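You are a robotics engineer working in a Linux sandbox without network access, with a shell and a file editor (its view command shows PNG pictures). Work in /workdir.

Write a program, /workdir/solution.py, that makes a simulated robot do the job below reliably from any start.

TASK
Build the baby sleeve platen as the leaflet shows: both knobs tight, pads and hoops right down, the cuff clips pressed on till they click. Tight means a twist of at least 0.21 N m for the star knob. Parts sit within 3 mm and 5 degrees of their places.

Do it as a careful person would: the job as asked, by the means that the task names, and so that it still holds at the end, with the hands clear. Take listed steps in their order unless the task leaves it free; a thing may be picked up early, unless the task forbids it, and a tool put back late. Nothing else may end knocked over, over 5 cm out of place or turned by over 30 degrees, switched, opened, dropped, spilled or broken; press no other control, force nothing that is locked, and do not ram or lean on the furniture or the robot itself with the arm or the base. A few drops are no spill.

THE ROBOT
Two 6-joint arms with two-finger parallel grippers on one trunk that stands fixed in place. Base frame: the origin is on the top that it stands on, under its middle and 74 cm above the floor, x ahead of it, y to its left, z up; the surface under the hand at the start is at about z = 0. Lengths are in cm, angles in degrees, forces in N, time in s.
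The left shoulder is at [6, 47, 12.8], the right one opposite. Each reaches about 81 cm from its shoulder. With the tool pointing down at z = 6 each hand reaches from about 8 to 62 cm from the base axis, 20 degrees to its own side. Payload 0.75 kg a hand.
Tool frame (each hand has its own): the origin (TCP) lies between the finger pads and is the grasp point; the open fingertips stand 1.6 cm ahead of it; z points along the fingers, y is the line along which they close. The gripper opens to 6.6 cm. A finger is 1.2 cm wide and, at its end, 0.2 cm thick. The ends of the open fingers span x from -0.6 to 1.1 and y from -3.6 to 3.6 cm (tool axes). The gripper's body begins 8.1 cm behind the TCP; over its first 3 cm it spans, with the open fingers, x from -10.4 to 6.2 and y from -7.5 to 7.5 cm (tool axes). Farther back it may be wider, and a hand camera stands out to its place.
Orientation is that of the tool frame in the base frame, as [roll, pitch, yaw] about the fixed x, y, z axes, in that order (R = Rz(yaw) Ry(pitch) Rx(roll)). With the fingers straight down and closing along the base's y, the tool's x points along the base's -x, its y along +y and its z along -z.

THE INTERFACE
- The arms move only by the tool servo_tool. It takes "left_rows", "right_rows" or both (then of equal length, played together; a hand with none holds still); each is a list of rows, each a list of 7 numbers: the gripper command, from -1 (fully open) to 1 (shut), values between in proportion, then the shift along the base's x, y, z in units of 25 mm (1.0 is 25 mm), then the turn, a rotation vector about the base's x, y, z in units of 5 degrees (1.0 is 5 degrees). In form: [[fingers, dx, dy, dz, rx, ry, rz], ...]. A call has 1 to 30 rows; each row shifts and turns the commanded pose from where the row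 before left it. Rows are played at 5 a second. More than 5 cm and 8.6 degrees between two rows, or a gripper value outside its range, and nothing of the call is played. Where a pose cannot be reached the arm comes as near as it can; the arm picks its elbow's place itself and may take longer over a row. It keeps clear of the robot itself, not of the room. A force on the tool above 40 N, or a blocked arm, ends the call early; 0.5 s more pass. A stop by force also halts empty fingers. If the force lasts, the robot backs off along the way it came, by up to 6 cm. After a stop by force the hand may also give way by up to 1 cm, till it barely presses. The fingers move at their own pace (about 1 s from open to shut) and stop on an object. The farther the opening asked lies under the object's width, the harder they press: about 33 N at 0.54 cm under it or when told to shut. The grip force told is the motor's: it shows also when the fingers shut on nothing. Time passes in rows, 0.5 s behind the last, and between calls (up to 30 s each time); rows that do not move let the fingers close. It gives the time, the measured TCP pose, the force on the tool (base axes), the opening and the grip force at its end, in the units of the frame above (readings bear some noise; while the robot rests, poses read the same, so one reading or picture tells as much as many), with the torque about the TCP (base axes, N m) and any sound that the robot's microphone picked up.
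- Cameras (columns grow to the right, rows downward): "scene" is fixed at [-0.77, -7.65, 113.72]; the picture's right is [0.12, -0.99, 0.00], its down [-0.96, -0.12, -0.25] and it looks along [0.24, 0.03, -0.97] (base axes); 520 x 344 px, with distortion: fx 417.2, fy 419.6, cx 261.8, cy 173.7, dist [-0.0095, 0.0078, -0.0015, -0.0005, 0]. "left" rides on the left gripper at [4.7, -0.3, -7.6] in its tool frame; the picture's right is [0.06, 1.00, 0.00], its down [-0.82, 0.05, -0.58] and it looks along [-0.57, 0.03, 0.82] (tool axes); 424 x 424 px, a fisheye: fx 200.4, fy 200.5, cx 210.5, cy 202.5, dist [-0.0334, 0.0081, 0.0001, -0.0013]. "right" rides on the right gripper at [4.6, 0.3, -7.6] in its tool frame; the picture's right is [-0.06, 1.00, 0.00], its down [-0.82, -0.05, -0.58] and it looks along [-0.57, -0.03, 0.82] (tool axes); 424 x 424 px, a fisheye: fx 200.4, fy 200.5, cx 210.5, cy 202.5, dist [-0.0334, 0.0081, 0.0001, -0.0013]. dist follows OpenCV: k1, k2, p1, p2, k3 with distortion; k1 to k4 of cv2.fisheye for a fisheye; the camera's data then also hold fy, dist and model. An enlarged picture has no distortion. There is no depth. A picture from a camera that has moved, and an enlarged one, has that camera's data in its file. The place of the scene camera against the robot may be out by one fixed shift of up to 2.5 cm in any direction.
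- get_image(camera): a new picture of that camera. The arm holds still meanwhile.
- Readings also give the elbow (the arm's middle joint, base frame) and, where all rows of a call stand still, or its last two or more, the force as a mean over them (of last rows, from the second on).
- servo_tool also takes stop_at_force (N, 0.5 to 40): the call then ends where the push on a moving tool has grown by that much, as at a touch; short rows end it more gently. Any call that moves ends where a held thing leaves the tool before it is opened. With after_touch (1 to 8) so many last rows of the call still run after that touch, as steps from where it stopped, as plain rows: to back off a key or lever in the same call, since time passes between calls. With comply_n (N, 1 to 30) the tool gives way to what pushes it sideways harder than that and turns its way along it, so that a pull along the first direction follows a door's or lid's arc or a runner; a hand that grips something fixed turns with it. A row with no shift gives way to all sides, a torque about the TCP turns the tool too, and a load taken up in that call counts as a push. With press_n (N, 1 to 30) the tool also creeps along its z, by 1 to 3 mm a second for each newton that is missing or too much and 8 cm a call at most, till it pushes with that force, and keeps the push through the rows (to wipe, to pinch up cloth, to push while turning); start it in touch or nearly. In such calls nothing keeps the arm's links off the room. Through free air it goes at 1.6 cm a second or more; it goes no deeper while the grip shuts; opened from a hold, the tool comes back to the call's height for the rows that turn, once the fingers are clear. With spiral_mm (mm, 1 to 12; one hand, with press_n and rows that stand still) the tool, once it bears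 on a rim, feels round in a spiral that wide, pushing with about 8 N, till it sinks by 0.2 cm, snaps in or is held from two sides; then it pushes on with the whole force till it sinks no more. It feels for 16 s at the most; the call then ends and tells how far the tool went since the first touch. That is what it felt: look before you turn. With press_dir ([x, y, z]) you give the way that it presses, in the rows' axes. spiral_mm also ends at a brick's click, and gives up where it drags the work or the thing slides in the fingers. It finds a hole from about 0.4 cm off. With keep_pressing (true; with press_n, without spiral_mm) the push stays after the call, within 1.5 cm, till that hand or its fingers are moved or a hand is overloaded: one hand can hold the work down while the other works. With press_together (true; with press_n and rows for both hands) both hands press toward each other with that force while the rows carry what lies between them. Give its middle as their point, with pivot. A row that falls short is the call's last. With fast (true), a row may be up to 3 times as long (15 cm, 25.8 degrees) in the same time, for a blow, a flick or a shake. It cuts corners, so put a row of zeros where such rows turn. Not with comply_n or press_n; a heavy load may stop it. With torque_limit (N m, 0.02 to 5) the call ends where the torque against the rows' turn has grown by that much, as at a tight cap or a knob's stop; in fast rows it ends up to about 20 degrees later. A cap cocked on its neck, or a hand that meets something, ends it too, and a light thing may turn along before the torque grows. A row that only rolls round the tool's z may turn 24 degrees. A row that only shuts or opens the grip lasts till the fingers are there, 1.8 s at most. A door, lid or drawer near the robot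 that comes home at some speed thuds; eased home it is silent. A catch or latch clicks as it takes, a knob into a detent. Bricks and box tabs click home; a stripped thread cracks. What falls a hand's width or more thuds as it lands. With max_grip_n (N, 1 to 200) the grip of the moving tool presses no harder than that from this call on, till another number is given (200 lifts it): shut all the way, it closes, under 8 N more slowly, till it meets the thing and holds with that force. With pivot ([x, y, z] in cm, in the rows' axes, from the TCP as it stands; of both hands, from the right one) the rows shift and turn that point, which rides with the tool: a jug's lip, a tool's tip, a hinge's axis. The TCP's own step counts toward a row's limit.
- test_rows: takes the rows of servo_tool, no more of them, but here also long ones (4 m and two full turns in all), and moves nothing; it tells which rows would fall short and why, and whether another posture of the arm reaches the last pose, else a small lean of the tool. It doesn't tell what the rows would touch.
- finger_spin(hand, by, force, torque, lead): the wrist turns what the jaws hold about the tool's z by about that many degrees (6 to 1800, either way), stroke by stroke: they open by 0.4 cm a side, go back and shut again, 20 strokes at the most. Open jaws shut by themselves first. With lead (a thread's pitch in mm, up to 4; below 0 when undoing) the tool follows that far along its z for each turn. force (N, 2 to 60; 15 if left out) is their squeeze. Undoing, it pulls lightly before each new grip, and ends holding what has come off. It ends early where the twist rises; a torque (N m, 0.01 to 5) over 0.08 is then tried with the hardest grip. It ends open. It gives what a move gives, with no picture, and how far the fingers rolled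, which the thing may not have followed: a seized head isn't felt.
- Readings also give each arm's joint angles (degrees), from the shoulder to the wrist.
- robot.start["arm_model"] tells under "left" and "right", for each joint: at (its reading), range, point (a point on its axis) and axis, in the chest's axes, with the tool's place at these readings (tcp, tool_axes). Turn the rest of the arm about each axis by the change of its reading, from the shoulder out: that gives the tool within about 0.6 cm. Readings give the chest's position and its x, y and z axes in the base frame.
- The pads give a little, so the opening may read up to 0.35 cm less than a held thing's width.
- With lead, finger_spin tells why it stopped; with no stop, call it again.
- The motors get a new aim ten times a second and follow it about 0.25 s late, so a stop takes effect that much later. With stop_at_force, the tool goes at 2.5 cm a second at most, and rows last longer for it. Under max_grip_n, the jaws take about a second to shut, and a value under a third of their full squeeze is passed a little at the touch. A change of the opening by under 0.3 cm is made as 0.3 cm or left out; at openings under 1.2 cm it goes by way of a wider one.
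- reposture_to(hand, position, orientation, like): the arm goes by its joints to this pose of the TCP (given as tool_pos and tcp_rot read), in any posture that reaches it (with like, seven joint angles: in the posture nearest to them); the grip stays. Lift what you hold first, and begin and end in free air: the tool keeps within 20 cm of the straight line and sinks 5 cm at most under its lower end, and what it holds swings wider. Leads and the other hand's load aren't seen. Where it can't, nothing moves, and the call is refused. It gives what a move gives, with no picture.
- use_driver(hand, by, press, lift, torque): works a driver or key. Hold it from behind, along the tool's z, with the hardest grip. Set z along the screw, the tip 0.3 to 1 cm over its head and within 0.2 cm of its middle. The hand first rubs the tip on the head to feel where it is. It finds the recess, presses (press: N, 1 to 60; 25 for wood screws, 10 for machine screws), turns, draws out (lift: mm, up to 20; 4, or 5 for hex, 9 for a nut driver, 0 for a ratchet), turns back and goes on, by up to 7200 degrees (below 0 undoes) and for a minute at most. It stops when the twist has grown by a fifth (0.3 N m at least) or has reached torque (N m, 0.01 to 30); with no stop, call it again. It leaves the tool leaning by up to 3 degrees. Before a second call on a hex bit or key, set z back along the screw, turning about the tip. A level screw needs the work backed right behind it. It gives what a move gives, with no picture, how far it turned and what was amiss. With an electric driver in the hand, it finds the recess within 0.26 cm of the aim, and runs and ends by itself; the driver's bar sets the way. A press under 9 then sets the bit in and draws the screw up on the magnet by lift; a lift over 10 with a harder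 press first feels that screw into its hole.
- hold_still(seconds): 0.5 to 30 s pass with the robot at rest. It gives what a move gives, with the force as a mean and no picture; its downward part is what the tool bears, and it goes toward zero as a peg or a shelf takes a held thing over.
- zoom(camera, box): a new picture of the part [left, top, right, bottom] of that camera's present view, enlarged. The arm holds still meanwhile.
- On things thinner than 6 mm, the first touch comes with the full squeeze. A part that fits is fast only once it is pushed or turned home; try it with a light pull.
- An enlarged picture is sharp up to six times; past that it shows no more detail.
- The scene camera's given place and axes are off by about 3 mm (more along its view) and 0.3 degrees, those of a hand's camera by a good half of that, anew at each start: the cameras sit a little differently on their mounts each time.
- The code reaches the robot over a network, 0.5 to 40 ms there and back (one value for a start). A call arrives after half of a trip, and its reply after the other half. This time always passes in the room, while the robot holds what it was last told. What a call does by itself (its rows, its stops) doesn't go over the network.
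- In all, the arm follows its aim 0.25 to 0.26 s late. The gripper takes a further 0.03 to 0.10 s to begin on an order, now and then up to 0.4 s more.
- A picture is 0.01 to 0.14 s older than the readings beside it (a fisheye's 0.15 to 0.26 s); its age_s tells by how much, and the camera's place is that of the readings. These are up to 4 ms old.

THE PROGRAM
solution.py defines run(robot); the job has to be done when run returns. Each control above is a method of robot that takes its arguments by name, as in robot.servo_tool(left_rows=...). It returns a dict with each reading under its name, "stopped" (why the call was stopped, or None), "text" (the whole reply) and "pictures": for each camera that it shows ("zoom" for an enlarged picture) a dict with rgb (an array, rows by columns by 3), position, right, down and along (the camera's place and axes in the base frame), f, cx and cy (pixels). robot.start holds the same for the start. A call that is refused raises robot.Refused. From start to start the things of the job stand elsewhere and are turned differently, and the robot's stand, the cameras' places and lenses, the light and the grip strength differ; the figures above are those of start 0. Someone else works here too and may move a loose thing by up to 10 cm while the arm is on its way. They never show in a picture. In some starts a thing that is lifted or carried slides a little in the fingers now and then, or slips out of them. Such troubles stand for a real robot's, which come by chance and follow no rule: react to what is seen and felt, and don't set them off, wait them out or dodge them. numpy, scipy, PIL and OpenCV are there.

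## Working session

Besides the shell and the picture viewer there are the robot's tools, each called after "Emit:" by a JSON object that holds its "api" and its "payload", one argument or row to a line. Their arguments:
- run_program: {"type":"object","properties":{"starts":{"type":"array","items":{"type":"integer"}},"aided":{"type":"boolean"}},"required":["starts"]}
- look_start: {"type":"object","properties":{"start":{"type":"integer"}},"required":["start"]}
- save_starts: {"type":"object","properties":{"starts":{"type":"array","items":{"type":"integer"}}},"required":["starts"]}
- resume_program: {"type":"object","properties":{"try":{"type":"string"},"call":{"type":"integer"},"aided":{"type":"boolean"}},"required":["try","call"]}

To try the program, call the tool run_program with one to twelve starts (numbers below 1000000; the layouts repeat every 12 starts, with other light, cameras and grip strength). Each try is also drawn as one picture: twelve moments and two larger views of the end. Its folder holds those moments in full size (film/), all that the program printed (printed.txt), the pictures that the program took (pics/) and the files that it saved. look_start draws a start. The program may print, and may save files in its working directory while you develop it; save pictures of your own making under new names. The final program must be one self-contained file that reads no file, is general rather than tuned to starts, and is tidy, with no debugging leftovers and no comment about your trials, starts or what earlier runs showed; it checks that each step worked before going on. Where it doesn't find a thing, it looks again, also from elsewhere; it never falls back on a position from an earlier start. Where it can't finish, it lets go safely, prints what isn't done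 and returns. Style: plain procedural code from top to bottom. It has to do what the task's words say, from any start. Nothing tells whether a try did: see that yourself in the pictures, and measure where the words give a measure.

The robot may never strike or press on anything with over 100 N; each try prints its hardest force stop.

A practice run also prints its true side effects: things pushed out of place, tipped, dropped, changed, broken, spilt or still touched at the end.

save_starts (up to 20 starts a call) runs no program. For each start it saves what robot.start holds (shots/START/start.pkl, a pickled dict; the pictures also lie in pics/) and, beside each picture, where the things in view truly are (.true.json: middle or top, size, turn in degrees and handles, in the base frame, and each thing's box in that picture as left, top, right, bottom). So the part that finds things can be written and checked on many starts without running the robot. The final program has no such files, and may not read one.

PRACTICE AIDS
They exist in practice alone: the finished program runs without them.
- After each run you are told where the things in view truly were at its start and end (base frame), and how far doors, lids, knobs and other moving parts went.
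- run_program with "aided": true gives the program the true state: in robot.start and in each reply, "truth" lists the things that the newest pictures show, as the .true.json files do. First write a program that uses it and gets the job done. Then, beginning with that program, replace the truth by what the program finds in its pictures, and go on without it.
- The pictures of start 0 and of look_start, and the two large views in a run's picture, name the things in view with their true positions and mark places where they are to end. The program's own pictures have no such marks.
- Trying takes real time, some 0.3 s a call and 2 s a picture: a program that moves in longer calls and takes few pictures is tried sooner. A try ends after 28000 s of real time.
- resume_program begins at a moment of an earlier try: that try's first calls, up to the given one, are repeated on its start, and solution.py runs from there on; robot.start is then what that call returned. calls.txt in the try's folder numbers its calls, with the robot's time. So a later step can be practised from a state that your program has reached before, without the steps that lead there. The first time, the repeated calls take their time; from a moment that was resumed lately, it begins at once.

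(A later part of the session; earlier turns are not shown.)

```bash
cd /workdir && cat src/30_arm.py src/40_world.py
```

```text
# ---------------------------------------------------------------- arm kinematics
# Joints here are: swing, shoulder, elbow, forearm roll, wrist bend, tool roll.

HANDS = ('left', 'right')
SLACK = np.array([0.25, 0.55, 0.3, 0, 0, 0])     # half the play that friction gives a joint
STIFFNESS = np.array([122, 440, 380, 90, 150, 25.0])      # of the joints, N cm per degree
INWARD, OUTWARD = 75.6, 50.0                              # how far an arm may swing
TOOL_AXES = np.array([[0.0, 0, 1], [0, 1, 0], [-1, 0, 0]])

now = {}        # the newest readings
arms = {}       # for each hand: its dimensions, commanded joints, grip and load


class Trouble(Exception):
    """A step did not work; the caller may look again and retry."""


def set_up_arm(hand):
    model = now['arm_model'][hand]
    points = np.array(model['point'] + [model['tcp']]) + now['chest position']
    upper = points[3] - points[1]
    outward = np.cross(model['axis'][1], UP)
    side = np.sign(points[1, 1])
    limits = np.array(model['range'])[[0, 1, 3, 4, 5, 6]] + [4.0, -4.0]
    limits[0] = sorted([-INWARD * side, OUTWARD * side])
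    limits[2, 0], limits[3], limits[4, 0] = 25, [-80, 80], 8
    arms[hand] = dict(shoulder=points[1], upper=size(upper), fore=size(points[5] - points[3]),
                      tool=size(points[7] - points[5]), side=side, limits=limits, grip=-1.0, load=None,
                      bend=np.degrees(np.arctan2(upper @ outward, upper[2])) - model['at'][1])
    arms[hand].update({'aim': joints(hand), 'calibrated': False, 'fingers found': False, 'lens': now['pictures'][hand],
                       'camera': inv(read_pose(hand)) @ camera_pose(now['pictures'][hand])})


def about(axis, degrees):
    """Rotation matrices about the x, y or z axis (0, 1, 2) for an array of angles."""
    a = np.radians(degrees)
    i, j = (axis + 1) % 3, (axis + 2) % 3
    R = np.zeros(np.shape(a) + (3, 3))
    R[..., axis, axis] = 1
    R[..., i, i] = R[..., j, j] = np.cos(a)
    R[..., j, i], R[..., i, j] = np.sin(a), -np.sin(a)
    return R


def links(hand, q):
    """Elbow, wrist and tool pose at the joints q (or at an array of them)."""
    arm, q = arms[hand], np.asarray(q, float)
    swing = about(2, q[..., 0])
    elbow = arm['shoulder'] + arm['upper'] * (swing @ about(1, q[..., 1] + arm['bend']))[..., 2]
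    fore = swing @ about(1, q[..., 1] + q[..., 2] - 90)
    wrist = elbow + arm['fore'] * fore[..., 0]
    T = np.zeros(q.shape[:-1] + (4, 4))
    T[..., :3, :3] = fore @ about(0, q[..., 3]) @ about(1, q[..., 4]) @ about(0, q[..., 5]) @ TOOL_AXES
    T[..., :3, 3] = wrist + arm['tool'] * T[..., :3, 2]
    T[..., 3, 3] = 1
    return elbow, wrist, T


def forward(hand, q):
    return links(hand, q)[2]


def backward(hand, T):
    """Joints for a tool pose (or an array of them); out of reach, the elbow comes out straight."""
    arm = arms[hand]
    wrist = T[..., :3, 3] - arm['tool'] * T[..., :3, 2] - arm['shoulder']
    swing = np.degrees(np.arctan2(wrist[..., 1], wrist[..., 0]))
    out, far = np.hypot(wrist[..., 0], wrist[..., 1]), np.linalg.norm(wrist, axis=-1)
    cosine = (far ** 2 - arm['upper'] ** 2 - arm['fore'] ** 2) / (2 * arm['upper'] * arm['fore'])
    fold = np.arccos(np.clip(cosine, -1, 1))
    lead = np.arctan2(arm['fore'] * np.sin(fold), arm['upper'] + arm['fore'] * np.cos(fold))
    shoulder = np.degrees(np.arctan2(out, wrist[..., 2]) - lead) - arm['bend']
    elbow = np.degrees(fold) + arm['bend']
    fore = about(2, swing) @ about(1, shoulder + elbow - 90)
    W = np.swapaxes(fore, -1, -2) @ T[..., :3, :3] @ TOOL_AXES.T
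    hand_joints = np.degrees([np.arctan2(W[..., 1, 0], -W[..., 2, 0]), np.arccos(np.clip(W[..., 0, 0], -1, 1)),
                              np.arctan2(W[..., 0, 1], W[..., 0, 2])])
    return np.stack([swing, shoulder, elbow, *hand_joints], -1)


def leeway(hand, q):
    """Degrees left to the nearest joint limit; negative beyond one or out of reach."""
    limits = arms[hand]['limits']
    return np.minimum(q - limits[:, 0], limits[:, 1] - q).min(-1)


def read_pose(hand):
    roll, pitch, yaw = now[hand + '_tcp_rot']
    return pose(*now[hand + '_tool_pos'], yaw, pitch, roll)


def joints(hand):
    return backward(hand, read_pose(hand))


# ---------------------------------------------------------------- where the arms truly are
# Each arm's errors: its shift against the scene camera (3), the offsets of its joints (6)
# and their sag (4).  A Kalman filter learns them from what the hand cameras see, along
# with how far the platen has been pushed (x, y, yaw).

DOUBT = np.array([0.3, 0.3, 0.4, 1.2, 1.5, 1.5, 2.0, 2.0, 2.0, 0.5, 0.5, 0.5, 0.5])
DRIFT = np.array([0.02, 0.02, 0.02, 0.04, 0.06, 0.06, 0.1, 0.1, 0.1, 0, 0, 0, 0])
belief = {}


def forget_errors():
    shared = np.diag(np.r_[1.5, 1.5, np.zeros(len(DOUBT) - 2)] ** 2)
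    doubt = np.kron(np.eye(2), np.diag(DOUBT ** 2)) + np.kron(np.ones((2, 2)), shared)
    belief.update(errors=np.zeros((2, len(DOUBT))), doubt=np.pad(doubt, (0, 3)))


def unsettle(reach):
    """Note that the platen may have been pushed by about so many cm."""
    belief['doubt'][-3:, -3:] += np.diag([reach, reach, 4 * reach]) ** 2


def joint_errors(hand, q, errors):
    elbow, wrist, T = links(hand, q)
    swing = about(2, q[..., 0])
    out, across, tool = swing[..., 0], swing[..., 1], T[..., :3, 2]
    loads = [np.sum((wrist - arms[hand]['shoulder']) * out, -1) / 15 - 2.7, np.sum((wrist - elbow) * out, -1) / 8 - 3,
             np.sum(tool * across, -1) * 2, np.sum(tool * out, -1) * 2]
    total = np.zeros_like(q) + errors[3:9]
    total[..., 1:5] += np.stack(loads, -1) * errors[9:]
    return total


def where(hand, q, change=0.0):
    """True elbow, wrist and tool pose when the joints read q."""
    errors = belief['errors'][HANDS.index(hand)] + change
    elbow, wrist, T = links(hand, q + joint_errors(hand, q, errors))
    T[..., :3, 3] += errors[:3]
    return elbow + errors[:3], wrist + errors[:3], T


def tool(hand):
    return where(hand, joints(hand))[2]


def solve(hand, T):
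    """What the joints must read for the tool to be truly at T."""
    errors = belief['errors'][HANDS.index(hand)]
    true = backward(hand, pose(*-errors[:3]) @ T)
    return true - joint_errors(hand, true - joint_errors(hand, true, errors), errors)


def learn(hand, seen, known, noise, is_platen):
    """Update the errors from a body seen at one pose and known to be at another.

    Gives the step by which the platen seems to have been pushed, or None if the sight isn't credible."""
    q, index, n = joints(hand), HANDS.index(hand), len(DOUBT)
    in_tool = inv(tool(hand)) @ seen
    slope = np.zeros((6, 2, n))
    slope[:, index] = np.array([gap(seen, where(hand, q, e)[2] @ in_tool) for e in 0.01 * np.eye(n)]).T / 0.01
    level = np.eye(6)[:, [0, 1, 5]]
    slope = np.c_[slope.reshape(6, -1), -level * is_platen]
    drift = np.diag(np.r_[np.kron(np.eye(2)[index], DRIFT ** 2), 0, 0, 0])
    doubt = belief['doubt'] + drift / 2
    miss, weight = gap(seen, known), np.linalg.inv(slope @ doubt @ slope.T + noise)
    print('    surprise', round(miss @ weight @ miss, 1))  # dev
    if miss @ weight @ miss > 36:
        belief['doubt'] = doubt + 6 * drift
        unsettle(0.3 * is_platen)
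        return None
    gain = doubt @ slope.T @ weight
    step = gain @ miss
    belief.update(errors=belief['errors'] + step[:-3].reshape(2, n), doubt=doubt - gain @ slope @ doubt)
    return level @ step[-3:]


# ---------------------------------------------------------------- moving

def play(robot, hand, path, rest=1, **options):
    """Command the joints along the path, then rest so many rows.  Tells why it stopped."""
    arm = arms[hand]
    poses = forward(hand, np.vstack([arm['aim'], *path]))
    rows = [[arm['grip'], *(gap(a, b) / [2.5, 2.5, 2.5, 5, 5, 5]).tolist()] for a, b in zip(poses, poses[1:])]
    rows += [[arm['grip']] + [0.0] * 6] * rest
    for first in range(0, len(rows), 30):
        now.update(robot.servo_tool(**{hand + '_rows': rows[first:first + 30]}, **options))
        if now['stopped']:
            arm['aim'] = joints(hand)
            return now['stopped']
    if len(path):
        arm['aim'] = np.array(path[-1])
    return None


def paced(hand, waypoints, stride):
    """Joint steps through the waypoints that move the tool by at most stride cm, eased at both ends."""
    dense = np.vstack([waypoints[0]] + [np.linspace(a, b, 13)[1:] for a, b in zip(waypoints, waypoints[1:])])
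    poses = forward(hand, dense)
    steps = np.array([gap(a, b) for a, b in zip(poses, poses[1:])])
    effort = np.maximum(np.linalg.norm(steps[:, :3], axis=1) / stride, np.linalg.norm(steps[:, 3:], axis=1) / 7.5)
    done = np.r_[0, np.cumsum(effort + 1e-9)]
    n = int(np.ceil(done[-1] + (1.5 if done[-1] > 0.5 else 0)))
    speed = np.minimum(np.minimum(np.arange(n) + 1, n - np.arange(n)) / 2.5, 1)
    marks = np.cumsum(speed) / speed.sum() * done[-1]
    return np.stack([np.interp(marks, done, joint) for joint in dense.T], 1)


def push(hand):
    return now[hand + '_wrist_force'][2]


def bearing(hand, q, force):
    """How far beyond q the joints must be commanded for the fingertips to push with this force."""
    tips = forward(hand, q + np.vstack([np.zeros(6), 0.01 * np.eye(6)]))[:, :3] @ [0, 0, TIP, 1]
    return np.degrees((tips[1:] - tips[0]) / 0.01) @ force / STIFFNESS


def drive(robot, hand, waypoints, stride=4.0, touch=np.inf, force=(0, 0, 0), wobble=0.0, **options):
    """Take the joints through the waypoints, with the play taken up in the way they go.

    The fingertips push with the force at the end, and circle by wobble cm on the way.
    While the upward force stays under touch, what is left between command and reading
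    is friction and sag, and is noted so."""
    arm, start = arms[hand], joints(hand)
    aims = [arm['aim']]
    for a, b in zip([start, *waypoints], waypoints):
        lag = np.sign(b - a) * SLACK * (np.abs(b - a) > 0.05)
        aims.append(b + lag + bearing(hand, b, force))
    path = paced(hand, aims, stride)
    rows = np.arange(len(path))
    radius = np.degrees(wobble / arm['tool']) * ramp(np.minimum(rows + 1, rows[::-1]), 0, 3)
    path[:, 3:5] += radius[:, None] * np.c_[np.cos(rows), np.sin(rows)]
    stopped = play(robot, hand, path, **options)
    if push(hand) < touch and not stopped and not any(force):
        q = joints(hand)
        went = np.abs(q - start) > 0.12
        noted = q + np.where(went, lag, arm['aim'] - q).clip(-SLACK, SLACK)
        trust = np.where((SLACK > 0) | (np.abs(q - start).max() > 3), 1.0, 0.5)
        arm['aim'] = arm['aim'] + trust * (noted - arm['aim'])
    return stopped


def shift(robot, hand, T, stride=2.0, **options):
    """Take the tool to T in a straight line."""
    start = tool(hand)
    step = gap(start, T)
    n = int(max(size(step[:3]) / 2.5, size(step[3:]) / 15)) + 1
    path = solve(hand, np.array([moved(start, step * (k + 1) / n) for k in range(n)]))
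    if leeway(hand, path).min() < -3:
        raise Trouble('out of reach')
    return drive(robot, hand, list(path), stride, **options)


def trimmed(hand, T, point):
    """Joints that put a point riding with the tool in its place, without the two stickiest joints moving."""
    q, used = solve(hand, T), [1, 3, 4, 5]
    q[[0, 2]] = joints(hand)[[0, 2]]
    for _ in range(2):
        poses = where(hand, q + np.vstack([np.zeros(6), 0.01 * np.eye(6)[used]]))[2]
        miss = np.array([np.r_[apply(T, point) - apply(S, point), gap(S, T)[5]] for S in poses])
        q[used] += np.linalg.lstsq((miss[0] - miss[1:]).T / 0.01, miss[0], rcond=0.02)[0]
    return q


def steer(robot, hand, T, point=(0, 0, 0), within=0.07):
    """Take the tool to T in free air, and correct it till the point is within so many cm, sideways."""
    goal = solve(hand, T)
    for _ in range(3):
        if np.abs(joints(hand) - goal)[[0, 2]].max() > 0.3:
            shift(robot, hand, T, rest=0)
    for _ in range(3):
        miss = apply(T, point) - apply(tool(hand), point)
        if size(miss * [1, 1, 0.5]) > within or abs(gap(tool(hand), T)[5]) > 0.4:
            drive(robot, hand, [trimmed(hand, T, point)], rest=0)
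    print('    steered', (apply(tool(hand), point) - apply(T, point)).round(2), gap(T, tool(hand))[3:].round(1))  # dev


def roll(robot, hand, angle, step, **options):
    """Turn the tool about its own axis, so many degrees a row."""
    n = int(abs(angle) / step) + 1
    return play(robot, hand, arms[hand]['aim'] + np.outer(np.arange(1, n + 1) / n, [0, 0, 0, 0, 0, angle]), **options)


def set_fingers(robot, hand, opening):
    arms[hand]['grip'] = float(np.clip(1 - 2 * opening / OPEN, -1, 1))
    play(robot, hand, [], rest=2)
    return now[hand + '_grip_width']


# ---------------------------------------------------------------- the room
# A part is a dict: its kind, its pose (None while it is lost), and once it is built in,
# its seat, which is its pose on the base, and whether it has been seen to be home.

parts = []
NO_SOLIDS = np.zeros((0, 6, 4))
scene = {}          # the scene camera's place and the error of its height; the table's sides
OVERHANG = 3.5      # how far the arms may go beyond the table's sides


def the(kind):
    return next(part for part in parts if part['kind'] == kind)


def carried(part):
    return any(arms[hand]['load'] is part for hand in HANDS)


def resting(*but):
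    """The parts whose places are known and that are not in a hand."""
    return [part for part in parts if part['pose'] is not None and not carried(part) and all(part is not p for p in but)]


def in_platen(part):
    return part['kind'] == 'base' or part['seat'] is not None


def move_platen(T):
    for part in filter(in_platen, parts):
        part['pose'] = T if T is None or part['seat'] is None else T @ part['seat']


def group_of(some, origin):
    return [(part['kind'], inv(origin) @ part['pose']) for part in some]


def solids_of(some, T=np.eye(4)):
    return np.concatenate([NO_SOLIDS, *[placed(SHAPES[part['kind']]['solids'], T @ part['pose']) for part in some]])


def beam(a, b, half):
    along = unit(b - a)
    across = unit(np.cross(along, [0.01, 0.02, 1]))
    T = pose(*a)
    T[:3, :3] = np.c_[along, across, np.cross(along, across)]
    return placed(block(-half, size(b - a) + half, -half, half, -half, half), T)


def octagon(centre, radius, height):
    side = 0.42 * radius
    return [placed(block(-radius, radius, -side, side, -2, height), pose(*centre, 0, yaw)) for yaw in (0, 45, 90, 135)]


def trunk_solids():
    """The pole with its head, and the two plinths that the arms turn on."""
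    origin = pose(*belief['errors'][:, :2].mean(0))
    solids = [block(-3.8, 3.8, -3.8, 3.8, 0, 7), beam(np.array([0, 0, 5.0]), np.array([-19, 0, 56.0]), 2.5),
              block(-24, -6, -9, 9, 55, 77), *octagon((0, 0), 5, 1)]
    for hand in HANDS:
        solids += octagon(arms[hand]['shoulder'][:2], 10.5, 2) + octagon(arms[hand]['shoulder'][:2], 7, 17)
    return placed(np.array(solids), origin)


def arm_solids(hand, q):
    """Upper arm, forearm, and the gripper with its fingers."""
    elbow, wrist, T = where(hand, q)
    return np.array([beam(arms[hand]['shoulder'] + [0, 0, 4], elbow, 4.5), beam(elbow, wrist, 4.0),
                     placed(block(-12.5, 6.5, -4, 4, -20, -7), T), placed(block(-3, 3, -8, 8, -12, -4), T),
                     placed(block(-2, 2.5, -5.5, 5.5, -4, 2), T)])


def other(hand):
    return HANDS[1 - HANDS.index(hand)]


def obstacles(hand, *but):
    return np.concatenate([solids_of(resting(*but)), trunk_solids(), arm_solids(other(hand), joints(other(hand)))])


@functools.lru_cache(maxsize=200)
def gripper_balls(opening):
    """Balls that cover the gripper, as rows of place (tool frame) and radius."""
    balls = []
    for side, back in itertools.product((1, -1), (0, 0.8, 1.7, 2.7, 4, 5.5, 7.2)):
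        for outer in (1, -1) if back else (1,):
            ends = [finger_corner(side, across, outer, back, opening) for across in (1, -1)]
            balls += [[*point, 0.06 * back] for point in np.linspace(*ends, 3 if back > 1 else 2)]
    for box in ((-2.5, 2.5, -7.5, 7.5, -11, -7.6), (5.9, 5.9, -1.2, 1.2, -9.6, -7.4), (-10.7, -5, -2.5, 2.5, -10.3, -10.3),
                (-12.2, -12.2, -2.5, 2.5, -13.4, -13.4), (-8.7, 3, -2.5, 2.5, -16, -16)):
        balls += [[*point, 0.6] for point in lattice(box, 5.1)]
    return np.array(balls)


def inside_sides(points):
    """How far points lie inside the nearer side of the table."""
    return np.minimum(points[..., 1] - scene['sides'][0], scene['sides'][1] - points[..., 1])


def clearance(hand, q, solids, balls, table=True):
    """For each row of joints, how far the balls on the tool and the arm stay from the solids and the room's limits."""
    elbow, wrist, T = where(hand, q)
    on_tool = np.einsum('nij,pj->npi', T[:, :3, :3], balls[:, :3]) + T[:, None, :3, 3]
    upper = about(2, q[:, 0]) @ about(1, q[:, 1])
    on_arm = np.stack([elbow + share * (wrist - elbow) for share in np.linspace(0, 1, 5)]
                      + [elbow + upper @ (-6, side, 0) for side in (3, -3)], 1)
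    points, radii = np.concatenate([on_tool, on_arm], 1), np.r_[balls[:, 3], np.full(5, 4.5), 2.0, 2.0]
    room = np.minimum(distances(points, solids), inside_sides(points) + OVERHANG)
    if table:
        room = np.minimum(room, points[..., 2])
    return (room - radii).min(1)


def tool_balls(hand):
    """The gripper as it is now, with what it holds."""
    balls, load = gripper_balls(round(now[hand + '_grip_width'], 1)), arms[hand]['load']
    if load is None:
        return balls
    hull = apply(load['grip'], SHAPES[load['kind']]['hull'])
    return np.vstack([balls, np.c_[hull, np.zeros(len(hull))]])


# ---------------------------------------------------------------- routes

TUCKED = np.array([0, -20.0, 100, 0, 100, 0])
STANCES = (TUCKED, np.array([0, -5.0, 75, 0, 110, 0]), np.array([0, -5.0, 105, 0, 80, 0]))


def detours(hand, a, b):
    """Ways from the joints a to the joints b, as lists of waypoints."""
    def lifted(q, height):
        return solve(hand, raised(where(hand, q)[2], height))

    def drawn_in(q, stance, roll):
        return np.r_[q[0], stance[1:5], roll[5]]
    yield [b]
    for height in (4, 9, 16):
        yield [lifted(a, height), b]
        yield [lifted(b, height), b]
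        yield [lifted(a, height), lifted(b, height), b]
    for stance, height in itertools.product(STANCES, (0, 8)):
        for first, second in ((a, b), (a, a), (b, b)):
            yield [lifted(a, height), drawn_in(a, stance, first), drawn_in(b, stance, second), lifted(b, height), b]


def travel(robot, hand, goal):
    """Take the arm to these joints, clear of everything that is known."""
    start, solids, balls = joints(hand), obstacles(hand), tool_balls(hand)
    wanted = min(2.5, clearance(hand, np.array([start, goal]), solids, balls).min() - 0.3)
    best, most = None, -np.inf
    for way in detours(hand, start, goal):
        if leeway(hand, np.array(way)).min() < min(0, leeway(hand, np.array([start, goal])).min()) - 0.5:
            continue
        room = clearance(hand, paced(hand, [start, *way], 2.5), solids, balls).min()
        if room > most:
            best, most = way, room
        if room >= wanted:
            break
    print('  travel', hand, goal.round(), 'ways', best and len(best), 'room', round(most, 1), round(wanted, 1))  # dev
    if most < min(0.5, wanted):
        raise Trouble('no clear way')
    stopped = drive(robot, hand, best)
    if stopped:
        raise Trouble(stopped)


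def park(robot, hand):
    if np.abs(joints(hand) - TUCKED).max() > 8:
        travel(robot, hand, TUCKED)
```

```bash
cd /workdir && cat src/50_look.py
```

```text
# ---------------------------------------------------------------- looking with a hand's camera

gains = {}                              # white balance of each camera
TILE = 120                              # side of an enlarged part of a hand's picture
SLIPS = ((0, 0, 0), (0, 0, 8), (0, 0, -8), (1, 0, 0), (-1, 0, 0), (0, 0.6, 0), (0, 0, 18), (0, 0, -18))     # x, z, pitch
FLAT = spread(1, 1, 0.25, 0.8, 0.8, 10)  # how a part on the table may differ from a first guess


def take(robot, camera, box=None):
    if box is None:
        now.update(robot.get_image(camera=camera))
    else:
        now.update(robot.zoom(camera=camera, box=[int(round(edge)) for edge in box]))
    pic = now['pictures'][camera if box is None else 'zoom']
    if camera not in gains and table_colour(pic['rgb']) is not None:
        gains[camera] = white_gains(pic['rgb'])
    return balanced(pic, gains.get(camera, 1.0))


def camera_pose(pic):
    T = pose(*pic['position'])
    T[:3, :3] = Rotation.from_matrix(np.c_[pic['right'], pic['down'], pic['along']]).as_matrix()
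    return T


def stamp(hand, pics, T):
    """Give a hand's pictures the place that its camera has with the tool at T, and the robot's solids."""
    fingers = np.array([finger_solid(side, now[hand + '_grip_width']) for side in (1, -1)])
    solids = np.concatenate([placed(fingers, T, 0.06), trunk_solids(), arm_solids(other(hand), joints(other(hand)))])
    right, down, along, position = (T @ arms[hand]['camera'])[:3].T
    for pic in pics:
        pic.update(right=right, down=down, along=along, position=position, robot=solids)


def photograph(robot, hand, points=()):
    """The hand's picture, and enlarged ones round these points."""
    pics, centres = [take(robot, hand)], []
    stamp(hand, pics, tool(hand))
    middle_pixel = np.array([pics[0]['cx'], pics[0]['cy']])
    for point in points:
        out = project(pics[0], np.array(point)) - middle_pixel
        centre = middle_pixel + out * min(1, 140 / size(out))
        if size(out) < 200 and all(np.abs(centre - c).max() > 0.35 * TILE for c in centres):
            centres.append(centre)
            pics.append(take(robot, hand, [*centre - TILE / 2, *centre + TILE / 2]))
    stamp(hand, pics, tool(hand))
    return pics


def find_fingers(robot, hand):
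    """Correct the camera's place on the gripper by where it sees the open fingers."""
    set_fingers(robot, hand, OPEN)
    T = tool(hand)
    pics = photograph(robot, hand, apply(T, [(0.4, 3.5, 1), (0.4, -3.5, 1)]))
    for pic in pics:
        pic['robot'] = NO_SOLIDS
    seen, _, share, count = fit_pose(pics, [('fingers', pose())], T, spread(0.2, 0.2, 0.25, 0.01, 0.01, 0.01, axes=T),
                                     NO_SOLIDS, (0.7, 0.4, 0.2, 0.1, 0.06))
    print('  fingers', hand, (inv(T) @ seen)[:3, 3].round(2), round(share, 2), count)  # dev
    if share > 0.6:
        arms[hand]['camera'] = inv(seen) @ T @ arms[hand]['camera']
    return share > 0.6


def load_solids(hand, T):
    load = arms[hand]['load']
    return NO_SOLIDS if load is None else placed(SHAPES[load['kind']]['solids'], T @ load['grip'], 0.12)


def recognise(hand, pics, some, origin, guess):
    """Fit known parts in the hand's picture as one body, and learn the arm's errors from them.

    Gives the pose of their origin in the tool frame, or None."""
    T, is_platen, group = tool(hand), any(map(in_platen, some)), group_of(some, origin)
    blockers = np.concatenate([load_solids(hand, T), solids_of(resting(*some), guess)])
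    reaches = (0.7, 0.35, 0.15) if arms[hand]['calibrated'] else (1.2, 0.6, 0.3, 0.15)
    seen, doubt, share, count = fit_pose(pics[:1], group, guess @ origin, spread(0.7, 0.7, 0.7, 2, 2, 2), blockers, reaches)
    print('  orient', 'platen' if is_platen else 'loose', gap(seen, origin).round(2), round(share, 2), count, 'sd', np.sqrt(np.diag(doubt)).round(2))  # dev
    record('orient', hand, pics[:1], [(group, seen)], blockers)  # dev
    if share < 0.5 or count < 40:
        return None
    pushed = learn(hand, seen, origin, 2 * doubt + spread(0.12, 0.12, 0.1, 0.3, 0.3, 0.35), is_platen)
    if pushed is None:
        return None
    move_platen(moved(the('base')['pose'], pushed))
    stamp(hand, pics, tool(hand))
    return inv(T) @ seen


def orient(hand, pics, guess=np.eye(4)):
    """A view: a hand's pictures, the base's pose as they show it (or None), and the motion
    that takes the known poses of the loose parts to where they show them."""
    base = recognise(hand, pics, list(filter(in_platen, resting())), the('base')['pose'], guess)
    origin = pose(*apply(tool(hand), (0, 0, 3))[:2])
    near = [part for part in resting() if not in_platen(part) and part['kind'] != 'leaflet'
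            and size(part['pose'][:2, 3] - origin[:2, 3]) < 22 + tool(hand)[2, 3] / 2]
    seen = recognise(hand, pics, near, origin, np.eye(4))
    return dict(pics=pics, base=None if base is None else tool(hand) @ base,
                left_over=np.eye(4) if seen is None else tool(hand) @ seen @ inv(origin))


def look(robot, hand, points=()):
    return orient(hand, photograph(robot, hand, points))


def turned_round(pics, T, blockers):
    """Whether a riser that is taken to be at T shows its holes at the other end."""
    evidence = 0
    for x in np.outer((1, -1), RULES['riser']['keys'][:, 0]).ravel():
        points = apply(T, np.c_[np.vstack([ring(x, 0, 0.18, 8), ring(x, 0, 0.75, 8)]), np.full(16, RISER)])
        for pic in pics[::-1]:
            uv = project(pic, points)
            if in_view(pic, uv).all() and not hidden(pic['position'], points, np.concatenate([pic['robot'], blockers])).any():
                hole, top = np.split(sample(pic['img'], uv[None])[0], 2)
                contrast = np.linalg.norm(hole - top.mean(0), axis=1).mean() / (size(top.mean(0)) + 10)
                evidence += np.sign(x) * (min(contrast, 0.4) - 0.15)
                break
    return evidence < -0.1


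def measure(hand, view, part):
    """Where a part is in the view, or None if it is not about where it was."""
    kind, pics, left_over = part['kind'], view['pics'], view['left_over']
    if in_platen(part) and view['base'] is not None:
        left_over = view['base'] @ inv(the('base')['pose'])
    blockers = np.concatenate([solids_of(resting(part), left_over), load_solids(hand, tool(hand))])
    expected = left_over @ part['pose']
    doubt = FLAT if abs(part['pose'][2, 3]) < 1 else spread(0.3, 0.3, 0.4, 3, 3, 10)
    starts = variants(kind, expected) if kind == 'knob' else [expected]
    T, _, share, count = max((fit_pose(pics, [(kind, pose())], S, doubt, blockers, (0.9, 0.5, 0.25, 0.12, 0.07)) for S in starts),
                             key=lambda fit: fit[2])
    print('  measure', kind, gap(expected, T).round(2), round(share, 2), count)  # dev
    record('measure', hand, pics, [([(kind, pose())], T)], blockers)  # dev
    if share < 0.55 or count < 25:
        return None
    T = min(alike(kind, T), key=lambda S: size(gap(S, expected)[3:]))
    if not in_platen(part):
        part['pose'] = settled(kind, inv(left_over) @ T)
        if kind == 'riser' and turned_round(pics, T, blockers):
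            part['pose'] = part['pose'] @ pose(yaw=180)
            raise Trouble('the riser lies the other way round')
    return T


def measure_load(hand, pics):
    """Note how the part lies between the fingers.  Tells whether it could be made out.

    It is taken to lie about as it was gripped, unless a slipped pose suits the pictures better."""
    load, T = arms[hand]['load'], tool(hand)
    squashed = np.diag([1, (now[hand + '_grip_width'] + 0.11) / 3 if load['kind'] == 'pad' else 1, 1, 1])
    shapes = [(load['kind'], load['gripped'] @ squashed)]
    best = fit_pose(pics, shapes, T, spread(0.1, 0.06, 0.1, 1, 1, 1, axes=T), NO_SOLIDS, (0.15, 0.08, 0.05))
    slipped = False
    for k, (x, z, pitch) in enumerate(SLIPS):
        if best[2] > (0.75 if k else 0.9):
            break
        fit = fit_pose(pics, shapes, T @ pose(x, 0, z, pitch=pitch), spread(0.4, 0.1, 0.4, 1.5, 5, 1.5, axes=T), NO_SOLIDS,
                       (0.6, 0.3, 0.15, 0.08, 0.05))
        if fit[2] > best[2] + 0.04:
            best, slipped = fit, True
    seen, doubt, share, count = best
    print('  load', load['kind'], gap(np.eye(4), inv(T) @ seen).round(2), round(share, 2), count, slipped * 'SLIPPED')  # dev
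    record('load', hand, pics, [(shapes, seen)], tool=T)  # dev
    if share < 0.45 or count < 25:
        return False
    load['grip'] = inv(T) @ seen @ load['gripped']
    if slipped:
        load['gripped'] = load['grip']
    return True


def find_again(view, part):
    """Search the view for a loose part that is not where it was.  It counts as lost if it isn't there."""
    centre, left_over = apply(part['pose'], middle(part['kind']))[:2], view['left_over']
    found = find(view['pics'], part['kind'], centre - 14, centre + 14, solids_of(resting(part), left_over), 1, FLAT)
    part['pose'] = laid(part['kind'], inv(left_over) @ found[0]) if found else None


def vantage(hand, target, height, yaws):
    """Clear joints from which the hand's camera looks at the target, with the tool at the first yaw that does."""
    poses = np.array([pose(*target[:2], height, yaw) @ pose(back, pitch=pitch, roll=180)
                      for yaw in yaws for back, pitch in ((6, 0), (6, 20), (0, 0), (12, 20), (0, -20))])
    q = solve(hand, poses)
    good = (leeway(hand, q) > 3) & (clearance(hand, q, obstacles(hand), tool_balls(hand)) > 4)
    return q[good.argmax()] if good.any() else None


def calibrate(robot, hand):
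    """Learn an arm's errors from looks at the base and the parts round it, with the tool turned different ways."""
    base, side, looks = the('base'), arms[hand]['side'], 0
    for turned, out, height in ((0, 0, 20), (90, 0, 14), (-90, 8, 14), (0, 22, 14)):
        yaws = side * (60 + turned + np.array([0, 25, -25, 50, -50]))
        q = vantage(hand, base['pose'][:3, 3] + [2, side * out, 0], height, yaws)
        if q is None:
            continue
        travel(robot, hand, q)
        pics, guess = photograph(robot, hand), np.eye(4)
        if looks < 2:
            centre = base['pose'][:2, 3]
            found = find(pics, 'base', centre - 16, centre + 16, NO_SOLIDS, 1, spread(2, 2, 2, 5, 5, 10))
            guess = found[0] @ inv(base['pose']) if found else guess
        looks += orient(hand, pics, guess)['base'] is not None
    if looks < 2:
        raise Trouble("the %s hand's camera can't make out the base" % hand)
    arms[hand]['calibrated'] = True


# ---------------------------------------------------------------- searching the table

TABLE = np.array([[-12, -62], [68, 62]])
SCENE_TILE = np.array([150, 100])


def missing():
    return [part for part in parts if part['pose'] is None]


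def find_missing(pics, left_over=np.eye(4), low=TABLE[0], high=TABLE[1]):
    for kind in dict.fromkeys(part['kind'] for part in missing()):
        lost = [part for part in missing() if part['kind'] == kind]
        bounds = (np.maximum(low, (35, -35)), np.minimum(high, (68, 35))) if kind == 'leaflet' else (low, high)
        if (bounds[1] - bounds[0]).min() > 10:
            for part, T in zip(lost, find(pics, kind, *bounds, solids_of(resting(), left_over), len(lost), FLAT)):
                part['pose'] = laid(kind, inv(left_over) @ T)
                unsettle(0.1 * (kind == 'base'))


def find_sides(pic):
    """Widen the table's known sides to where the scene camera's picture shows its top."""
    view, points = top_view([pic], (0, -74), (70, 74), 0)
    across = points[0, (likeness(np.nan_to_num(view), 'teal') > 0.5).mean(0) > 0.15, 1]
    scene['sides'] = [across.min(initial=scene['sides'][0]), across.max(initial=scene['sides'][1])]


def scene_pictures(robot):
    """The scene camera's picture, and enlarged ones that cover the table."""
    pics = [take(robot, 'scene')]
    find_sides(pics[0])
    pixels = project(pics[0], lattice((*TABLE[:, 0], *TABLE[:, 1], 0, 0), 6))
    low, high = np.maximum(pixels.min(0), 0), np.minimum(pixels.max(0), pics[0]['rgb'].shape[1::-1])
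    counts = np.ceil((high - low - 10) / (SCENE_TILE - 10)).astype(int)
    for corner in itertools.product(*map(np.linspace, low, high - SCENE_TILE, counts)):
        if ((pixels > corner) & (pixels < corner + SCENE_TILE)).all(1).sum() > 3:
            pics.append(take(robot, 'scene', [*corner, *corner + SCENE_TILE]))
    solids = np.concatenate([trunk_solids(), *[arm_solids(hand, joints(hand)) for hand in HANDS]])
    for pic in pics:
        pic['robot'] = solids
    if scene['lift'] is None:
        found = find(pics, 'base', *TABLE, NO_SOLIDS, 1, spread(1, 1, 1.5, 0.3, 0.3, 10))
        scene['lift'] = found[0][2, 3] if found else None
    for pic in pics:
        pic['position'] = pic['position'] - [0, 0, scene['lift'] or 0]
    return pics


def stand_aside(robot, eye, spots, wanted):
    """Put each arm where it hides least of the wanted spots from the eye.  Tells which stay hidden."""
    covered = np.zeros(len(spots), bool)
    for hand in HANDS:
        q = np.array([stance + [arms[hand]['side'] * swing, 0, 0, 0, 0, 0] for stance in STANCES[:2] for swing in (0, 15, -30, -60)])
        q = q[clearance(hand, q, obstacles(hand), tool_balls(hand)) > 1]
        shadows = [hidden(eye, spots, arm_solids(hand, stance)) for stance in q]
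        best = np.argmin([wanted[mask].sum() for mask in shadows])
        travel(robot, hand, q[best])
        covered |= shadows[best]
    return covered


def search(robot):
    """Find the missing parts: with the scene camera, the arms standing in different ways; then with the hands."""
    spots = lattice((0, 58, -52, 52, 0, 0), 4)
    wanted = np.ones(len(spots))
    for _ in range(3):
        if not missing():
            return
        covered = stand_aside(robot, scene['eye'], spots, wanted)
        wanted[~covered] *= 0.1
        pics = scene_pictures(robot)
        if scene['lift'] is not None:
            find_missing(pics)
        record('scene', 'scene', pics[:1], [([(p['kind'], p['pose']) for p in resting()], pose())])  # dev
    for hand, (x, y) in itertools.product(HANDS, ((18, 22), (40, 35), (38, 8), (18, 2), (24, 45))):
        if not missing() or the('base')['pose'] is None:
            return
        make_ready(robot, hand)
        target = np.array([x, y * arms[hand]['side']])
        q = vantage(hand, target, 22, (0, 45, -45, 90, -90, 135, -135))
        if q is not None:
            travel(robot, hand, q)
            view = look(robot, hand)
            find_missing(view['pics'], view['left_over'], target - 25, target + 25)


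def make_ready(robot, hand):
    """Give this hand the table, and see that its errors are known."""
    park(robot, other(hand))
    for _ in range(2):
        if not arms[hand]['fingers found']:
            arms[hand]['fingers found'] = find_fingers(robot, hand)
        if not arms[hand]['calibrated']:
            calibrate(robot, hand)
```

```bash
cd /workdir && cat src/60_plan.py
```

```text
# ---------------------------------------------------------------- holds and seats

FINGERTIP = (0.36, 0, TIP)      # the middle between the fingertips, in the tool frame


def hold(width, point, yaw, pitch, cost=0.0, gape=2.0, lead=0.36, builds=True):
    """A way to take a part that is so wide: the tool's pose on it, with the fingertips' middle at the point.

    builds tells whether the part can be built in from this hold."""
    return dict(pose=pose(*point, yaw, pitch, 180) @ pose(-lead, 0, -TIP), width=width,
                gape=min(width + gape, OPEN), cost=cost, builds=builds)


def across(width, tip, places, ends=()):
    """Holds across a long part, with the fingertips so high: at places along it, and near its ends to move it."""
    return [hold(width, (x, 0, tip + 0.5 * np.sin(np.radians(abs(pitch)))), yaw, pitch, 0.7 * k + (pitch / 17) ** 2,
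                 1.6, builds=x in places and abs(pitch) <= 30)
            for k, x in enumerate(places + ends) for yaw in (0, 180) for pitch in (0, 15, -15, 30, -30, 42, -42)]


def clip_holds():
    """By the ends of the tab when it stands; by the ends of the body at any slant."""
    holds = [hold(2.46, (0, 0, 1.8), yaw, pitch, abs(pitch) / 8) for yaw in (0, 180) for pitch in (0, 15, -15)]
    for yaw, pitch in itertools.product((0, 180), (45, -45, 52, -52, 38, -38, 90, -90, 70, -70, 110, -110, 0, 20, -20)):
        tip = apply(pose(0, 0, 0.8, yaw, pitch), (0, 0, -0.3))
        holds.append(hold(5.2, tip, yaw, pitch, 1.0, builds=False))
    return holds


HOLDS = dict(riser=across(2.8, 1.0, (2.0, -1.0), (6.0, -6.0)), bed=across(4.0, 0.6, (-1.0, -4.0), (2.0, -8.0)),
             bar=across(2.4, 0.25, (0.0,), (4.0, -4.0)), pad=across(3.0, 0.3, (0.0,), (4.5, -4.5)),
             hoop=across(5.8, 0.3, (0.0,), (4.5, -4.5)), clip=clip_holds(),
             knob=[hold(2.8, (0, 0, 1.0), yaw, pitch, (pitch / 20) ** 2, lead=0, builds=pitch == 0)
                   for yaw in range(0, 360, 72) for pitch in (0, 20, -20, 40, -40)])


def pushes(x, top, gape):
    """Ways to press a built-in part down with the fingertips so far apart."""
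    return [dict(hold(0, (x, 0, top), yaw, pitch, (pitch / 15) ** 2), gape=gape)
            for yaw in range(0, 360, 180 if gape else 45) for pitch in (0, 15, -15, 30, -30)]


FASTENINGS = dict(riser=pushes(5, RISER, 0), bed=pushes(8.4, BED, 0), bar=pushes(0, BAR, 0), pad=pushes(0, 0.9, 1.2),
                  hoop=pushes(0, 1.3, 4.9), **{kind: [way for way in HOLDS[kind] if way['builds']] for kind in ('knob', 'clip')})


def rakes(kind, top, sides):
    """Ways to draw a part along with the open fingertips behind it: straight, or round its far corner.

    Each side is the middle of an edge and the heading into the part.  A rake has the
    tool's poses when it touches the part, at several slants, and the line of its pull."""
    ways, low = [], max(top - 1.1, 0.35)
    for (x, y, inward), along in itertools.product(sides, (0, 3.2, -3.2)):
        side = pose(x, y, 0, inward)
        hull = apply(inv(side), SHAPES[kind]['hull'])
        pivot = apply(side, (hull[:, 0].max(), hull[:, 1].min() if along > 0 else hull[:, 1].max(), 0))
        touches = [side @ pose(-(top - low) * np.tan(np.radians(slant + 14)), along, low, pitch=slant)
                   @ pose(yaw=flip, roll=180) @ pose(0.13 if flip else -0.86, 0, -TIP)
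                   for slant in (0, 15, 30, 42, 48) for flip in (0, 180)]
        ways.append(dict(touches=np.array(touches), direction=side[:3, 0], pivot=pivot,
                         radius=apply(inv(side), pivot)[1] - along if along else np.inf))
    return ways


def raked(way, length):
    """A part's motion, in its own frame, when the fingers draw it so far."""
    if way['radius'] == np.inf:
        return pose(*way['direction'] * length)
    return pose(*way['pivot'], np.degrees(length / way['radius'])) @ pose(*-way['pivot'])


def long_sides(x, half):
    return [(x, -half, 90), (x, half, -90)]


RUN_UP = 0.8            # how far behind a part the fingers come down
RAKES = {kind: rakes(kind, top, sides) for kind, top, sides in (
    ('base', PLATE, long_sides(0, 7.5) + [(-10.75, 0, 0), (10.75, 0, 180)]), ('riser', RISER, long_sides(0, 1.4)),
    ('bed', RIM, long_sides(-2.5, 2.0)), ('bar', BAR, long_sides(0, 1.2)), ('pad', 0.9, long_sides(0, 1.5)),
    ('hoop', 1.3, long_sides(0, 2.9)), ('knob', 0, []), ('clip', 0, []))}


def seat_rule(seats, on, entry, keys, stages, slack=0.5, lead=0.0):
    """Where a kind goes (poses on the base) and what guides it there.

    Its guides take it at the keys (x, y on the part); it first meets them entry cm above
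    its seat, lead cm along its length.  It is lowered to each of the stages (heights) in
    turn, and may then be slack cm too high."""
    return dict(seats=seats, on=on, entry=entry, keys=np.c_[keys, np.zeros(len(keys))], stages=stages, slack=slack, lead=(lead, 0, 0))


BED_X, DECK = STUD_X - BED_HOLE, PLATE + RISER
RULES = dict(
    riser=seat_rule([pose(STUD_X - 8, y, PLATE) for y in ROWS], 'base', STUD_TOP - PLATE, [(8, 0), (1.7, 0)], (4.5, 3.1, 0), lead=8),
    bed=seat_rule([pose(BED_X, y, DECK) for y in ROWS], 'base', STUD_TOP - DECK, [(BED_HOLE, 0), (5.3, 0)], (1.5, 0), lead=BED_HOLE),
    bar=seat_rule([pose(STUD_X, 0, DECK + BED, 90)], 'base', STUD_TOP - DECK - BED, [(ROW_Y, 0), (-ROW_Y, 0)], (1.2, 0)),
    knob=seat_rule([pose(STUD_X, y, DECK + BED + BAR) for y in ROWS], 'base', STUD_TOP - DECK - BED - BAR, [(0, 0)], (0.55,), 0.3),
    pad=seat_rule([pose(BED_X + POCKET_X, y, DECK + 1.0) for y in ROWS], 'bed', RIM - 1.0, [(6, 0), (-6, 0)], (0.2,), 0.3),
    hoop=seat_rule([pose(BED_X + POCKET_X, y, DECK + BED) for y in ROWS], 'bed', RIM - BED + 0.3, [(7, 0), (-7, 0)], (0,)),
    clip=seat_rule([pose(BED_X + PEG_X, y, DECK + BED) for y in ROWS], 'bed', RIM - BED, [(0, 1.8), (0, -1.8)], (0.4,)))
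ORDER = list(RULES)
OVER = 8.0              # height of the hand over its work when it travels


def loose(kind):
    return [part for part in resting() if part['kind'] == kind and part['seat'] is None]


def built(kind):
    return [part for part in parts if part['kind'] == kind and part['seat'] is not None]


def free_seats(kind):
    return [seat for seat in RULES[kind]['seats'] if all(size(gap(seat, part['seat'])[:3]) > 2 for part in built(kind))]


def support_of(kind, seat, among=parts):
    supports = [part for part in among if part['kind'] == RULES[kind]['on'] and in_platen(part)]
    return min(supports, key=lambda part: 0 if part['seat'] is None else abs(part['seat'][1, 3] - seat[1, 3]))


def platen(site, steps):
    """The platen as it will stand at the site when so many kinds of part are built in."""
    return [dict(kind='base', pose=site, seat=None)] + [dict(kind=kind, pose=site @ seat, seat=seat)
                                                        for kind in ORDER[:steps] for seat in RULES[kind]['seats']]


# ---------------------------------------------------------------- planning

setbacks = {}           # how often each hand has failed with each hold of each kind


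def pose_costs(hand, poses, opening, solids, touched=NO_SOLIDS):
    """How awkward each tool pose is, with the way down to it; infinite where it can't be taken.

    Only the fingertips may come near the table and the touched solids."""
    q, over = solve(hand, poses), solve(hand, pose(z=OVER) @ poses)
    free = np.minimum(leeway(hand, q), leeway(hand, over))
    good = (free > 1.0) & (poses[:, 2, 2] < -0.55)
    costs = np.full(len(poses), np.inf)
    if good.any():
        balls = gripper_balls(opening)
        room = np.min([clearance(hand, q[good], solids, balls, table=False), clearance(hand, over[good], solids, balls) - 1,
                       clearance(hand, q[good], touched, balls[balls[:, 3] > 0.2])], 0)
        stretch = np.linalg.norm(poses[good, :3, 3] - arms[hand]['shoulder'], axis=1)
        costs[good] = np.where(room > 0.2, 3 * ramp(room, 1.5, 0) + 4 * ramp(free[good], 8, 0) ** 2 + stretch / 25, np.inf)
    return costs


def hold_costs(kind, poses, solids, touched=NO_SOLIDS, building=False):
    """Costs of holding a part at each of the poses: an array by pose, hand and hold."""
    poses = np.reshape(poses, (-1, 4, 4))
    costs = np.full((len(poses), 2, len(HOLDS[kind])), np.inf)
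    for (i, hand), (k, way) in itertools.product(enumerate(HANDS), enumerate(HOLDS[kind])):
        if len(poses) and (way['builds'] or not building):
            costs[:, i, k] = (pose_costs(hand, poses @ way['pose'], way['gape'], solids, touched)
                              + way['cost'] * (1 if building else 0.3) + setbacks.get((kind, hand, k), 0))
    return costs


def fixed_solids(*but):
    return np.concatenate([solids_of(resting(*but)), trunk_solids()])


def seat_costs(part, seat, site):
    """Costs of building a part in at a seat: an array by the seat's equal poses, hand and hold."""
    kind = part['kind']
    standing = platen(site, ORDER.index(kind))
    support = support_of(kind, seat, standing)
    others = [other_part for other_part in standing if other_part is not support] + built(kind)
    solids = np.concatenate([solids_of(others), solids_of([the('leaflet')] if the('leaflet')['pose'] is not None else []), trunk_solids()])
    return hold_costs(kind, alike(kind, raised(site @ seat, RULES[kind]['stages'][-1])), solids, solids_of([support]), building=True)


def hulls_at(kind, poses):
    return np.einsum('...hi,pi->...ph', poses[..., :3, :3], SHAPES[kind]['hull']) + poses[..., None, :3, 3]


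def footprint(site):
    """The room over the table that the finished platen takes, and that the base passes on its way there."""
    return np.array([placed(block(-16.5, 10.75, -7.7, 7.7, -1, 8), site), placed(block(-10.75, 10.75, -7.5, 7.5, -1, 8), the('base')['pose'])])


def free_places(part, site):
    """A spread of poses at which a part can be put down, away from other parts and the platen's site."""
    kind, shape = part['kind'], SHAPES[part['kind']]
    solids = np.concatenate([fixed_solids(part), placed(footprint(site), pose(), 1.5)])
    spots = lattice((15, 51, -48, 48, 0, 0), 3)
    turns = np.array([pose(yaw=yaw) @ rest @ pose(*-middle(kind) * (1, 1, 0))
                      for rest in shape['rests'] for yaw in range(0, 360 // shape['symmetry'] * len(shape['rests']), 30)])
    poses = np.array([pose(*spot) for spot in spots])[:, None] @ turns
    room = np.array([np.minimum(distances(hull, solids), inside_sides(hull) - 2).min(-1) for hull in hulls_at(kind, poses)])
    liking = room.clip(max=5) - np.abs(spots[:, :1] - 32) / 30
    chosen = []
    for x, y in itertools.product((21, 33, 45), range(-42, 43, 12)):
        near = np.nonzero((np.abs(spots[:, :2] - (x, y)) <= 6).all(1))[0]
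        chosen += [poses[near[s], t] for t, s in enumerate(liking[near].argmax(0)) if room[near[s], t] > 1.2]
    return np.reshape(chosen, (-1, 4, 4))


def cheapest(plans):
    return min(plans, key=lambda plan: plan['cost'], default=dict(cost=np.inf))


def best_carry(part, total, targets, final):
    """The cheapest of the carries, whose costs are given by target, hand and hold."""
    k, i, j = np.unravel_index(total.argmin(), total.shape)
    return dict(cost=total.min(), part=part, hand=HANDS[i], hold=j, target=targets[k], final=final)


def plan_direct(part, seat, site):
    """The carry that takes a part straight to a seat."""
    total = hold_costs(part['kind'], part['pose'], fixed_solids(part))[0] + seat_costs(part, seat, site)
    return best_carry(part, total, alike(part['kind'], seat), True)


def plan_staged(part, site, taking):
    """The carry to a place on the table from which the part gets to a seat best; taking are the holds' first costs."""
    kind, places = part['kind'], free_places(part, site)
    if not len(places) or taking.min() == np.inf:
        return dict(cost=np.inf)
    there = hold_costs(kind, places, np.concatenate([fixed_solids(part), solids_of(platen(site, ORDER.index(kind) + 1))]))
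    onward = np.min([seat_costs(part, seat, site).min(0) for seat in free_seats(kind)], 0)
    for _ in range(3):
        from_place = np.minimum((there + onward).min((1, 2)) + 8, 100)
        by_place = there + from_place[:, None, None]
        onward = np.minimum(onward, by_place.min(0))
    return best_carry(part, taking + by_place, places, False)


def plan_rake(part, judge, solids):
    """The best way to draw a part along the table past the solids; judge gives the costs of an array of its poses."""
    kind, T, lengths, plans = part['kind'], part['pose'], np.array([1.5, 2.5, 3.5, 4.5, 6, 7.5, 9, 11, 13]), []
    for way, hand in itertools.product(RAKES[kind], HANDS):
        starts = T @ pose(*-RUN_UP * way['direction']) @ way['touches']
        first = pose_costs(hand, starts, OPEN, solids, solids_of([part])) + 4 * (1 + starts[:, 2, 2]) + setbacks.get((kind, hand, 'rake'), 0)
        if first.min() == np.inf:
            continue
        ends = np.array([T @ raked(way, length) for length in lengths])
        room = distances(hulls_at(kind, ends), solids).min(-1)
        clear = np.minimum.accumulate(room) > min(0.6, distances(hulls_at(kind, T), solids).min() - 0.4)
        last = pose_costs(hand, (ends[:, None] @ way['touches']).reshape(-1, 4, 4), OPEN, solids).reshape(len(ends), -1)
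        outcome = np.where(clear, judge(ends) + 2 * ramp(room, 2.5, 0.5) + lengths / 6, np.inf)
        total = first + 0.3 * np.maximum.accumulate(last) + outcome[:, None] + (way['radius'] != np.inf)
        k, j = np.unravel_index(total.argmin(), total.shape)
        plans.append(dict(cost=total.min(), part=part, hand=hand, hold='rake', rake=way, touch=way['touches'][j],
                          length=lengths[k], target=ends[k]))
    return cheapest(plans)


def plan_fetch(part, site):
    """A move that gets a loose part out of the way, or to where it can be built in from."""
    kind, solids = part['kind'], fixed_solids(part)
    plan = plan_staged(part, site, hold_costs(kind, part['pose'], solids)[0])
    if plan['cost'] < np.inf:
        return plan

    def judge(poses):
        gain = poses[:, 0, 3] - part['pose'][0, 3]
        return np.minimum(hold_costs(kind, poses, solids).min((1, 2)), np.where(gain > 1, 40 - gain, np.inf))
    return plan_rake(part, judge, solids)


def site_costs(sites):
    """For each of an array of poses of the base, the cost of the seat that is hardest to reach."""
    costs = []
    for kind in ORDER:
        for seat in RULES[kind]['seats']:
            goals = sites[:, None] @ np.array(alike(kind, seat))
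            costs.append(hold_costs(kind, goals, trunk_solids(), building=True).reshape(len(sites), -1).min(1))
    return np.max(costs, 0)


def plan_site():
    """The move that the base needs for all its seats to be within reach, or None."""
    base = the('base')
    present = site_costs(base['pose'][None])[0]
    print('  site', round(present, 1))  # dev
    if present < 7.5:
        return None

    def judge(sites):
        gain = sites[:, 0, 3] - base['pose'][0, 3]
        return np.minimum(2 * site_costs(sites), np.where(gain > 1, 60 - gain, np.inf))
    plan = plan_rake(base, judge, trunk_solids())
    return plan if plan['cost'] < 2 * present + 5 else None


def in_the_way(part, site):
    """Whether a loose part lies where the platen will be, or would be hard to take beside it."""
    kind, base = part['kind'], the('base')
    room = distances(hulls_at(kind, part['pose']), footprint(site)).min()
    if room > 8:
        return False
    solids = np.concatenate([fixed_solids(part, base), solids_of([dict(base, pose=site)])])
    alone, beside = (hold_costs(kind, part['pose'], np.concatenate([solids, more])).min()
                     for more in (NO_SOLIDS, solids_of(platen(site, ORDER.index(kind) + 1))))
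    return beside > alone + 4 or (room < 0.8 and (kind != 'riser' or site is not base['pose']))


def out_of_reach(part):
    return hold_costs(part['kind'], part['pose'], fixed_solids(part)).min() == np.inf


def preparations():
    """Moves to make while the base is bare: clear its site, draw it there, and fetch what can't be gripped."""
    siting = plan_site()
    site = the('base')['pose'] if siting is None else siting['target']
    everything = [part for kind in ORDER for part in loose(kind)]
    yield from (plan_fetch(part, site) for part in everything if in_the_way(part, site))
    if siting:
        yield siting
    yield from (plan_fetch(part, site) for part in everything if out_of_reach(part))


def plan_fastening(part):
    """The best way to press or screw a built-in part home."""
    kind, site = part['kind'], the('base')['pose']
    beneath = [p for p in resting() if in_platen(p) and (p['seat'] is None or abs(p['seat'][1, 3] - part['seat'][1, 3]) < 6)]
    return cheapest(dict(cost=pose_costs(hand, (site @ part['seat'] @ way['pose'])[None], way['gape'], fixed_solids(*beneath), solids_of(beneath))[0]
                         + way['cost'] + setbacks.get((kind, hand, ('fasten', k)), 0), part=part, hand=hand, hold=('fasten', k), way=way)
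                    for hand in HANDS for k, way in enumerate(FASTENINGS[kind]))


def plan_move(kind):
    """The next move, when it is the turn of this kind."""
    site = the('base')['pose']
    for part in built(kind):
        if not part['home']:
            return plan_fastening(part)
    for plan in () if built('riser') else preparations():
        if plan['cost'] < np.inf:
            return plan
    plans = [plan_direct(part, seat, site) for part in loose(kind) for seat in free_seats(kind)]
    costs = np.minimum([plan['cost'] for plan in plans], 50)
    print('  plan', kind, costs.round(1))  # dev
    if costs.min() < 50:
        return plans[np.argmin(costs + 0.9 * costs[::-1] * (len(costs) == 4))]
    return cheapest(plan_fetch(part, site) for part in loose(kind))
```

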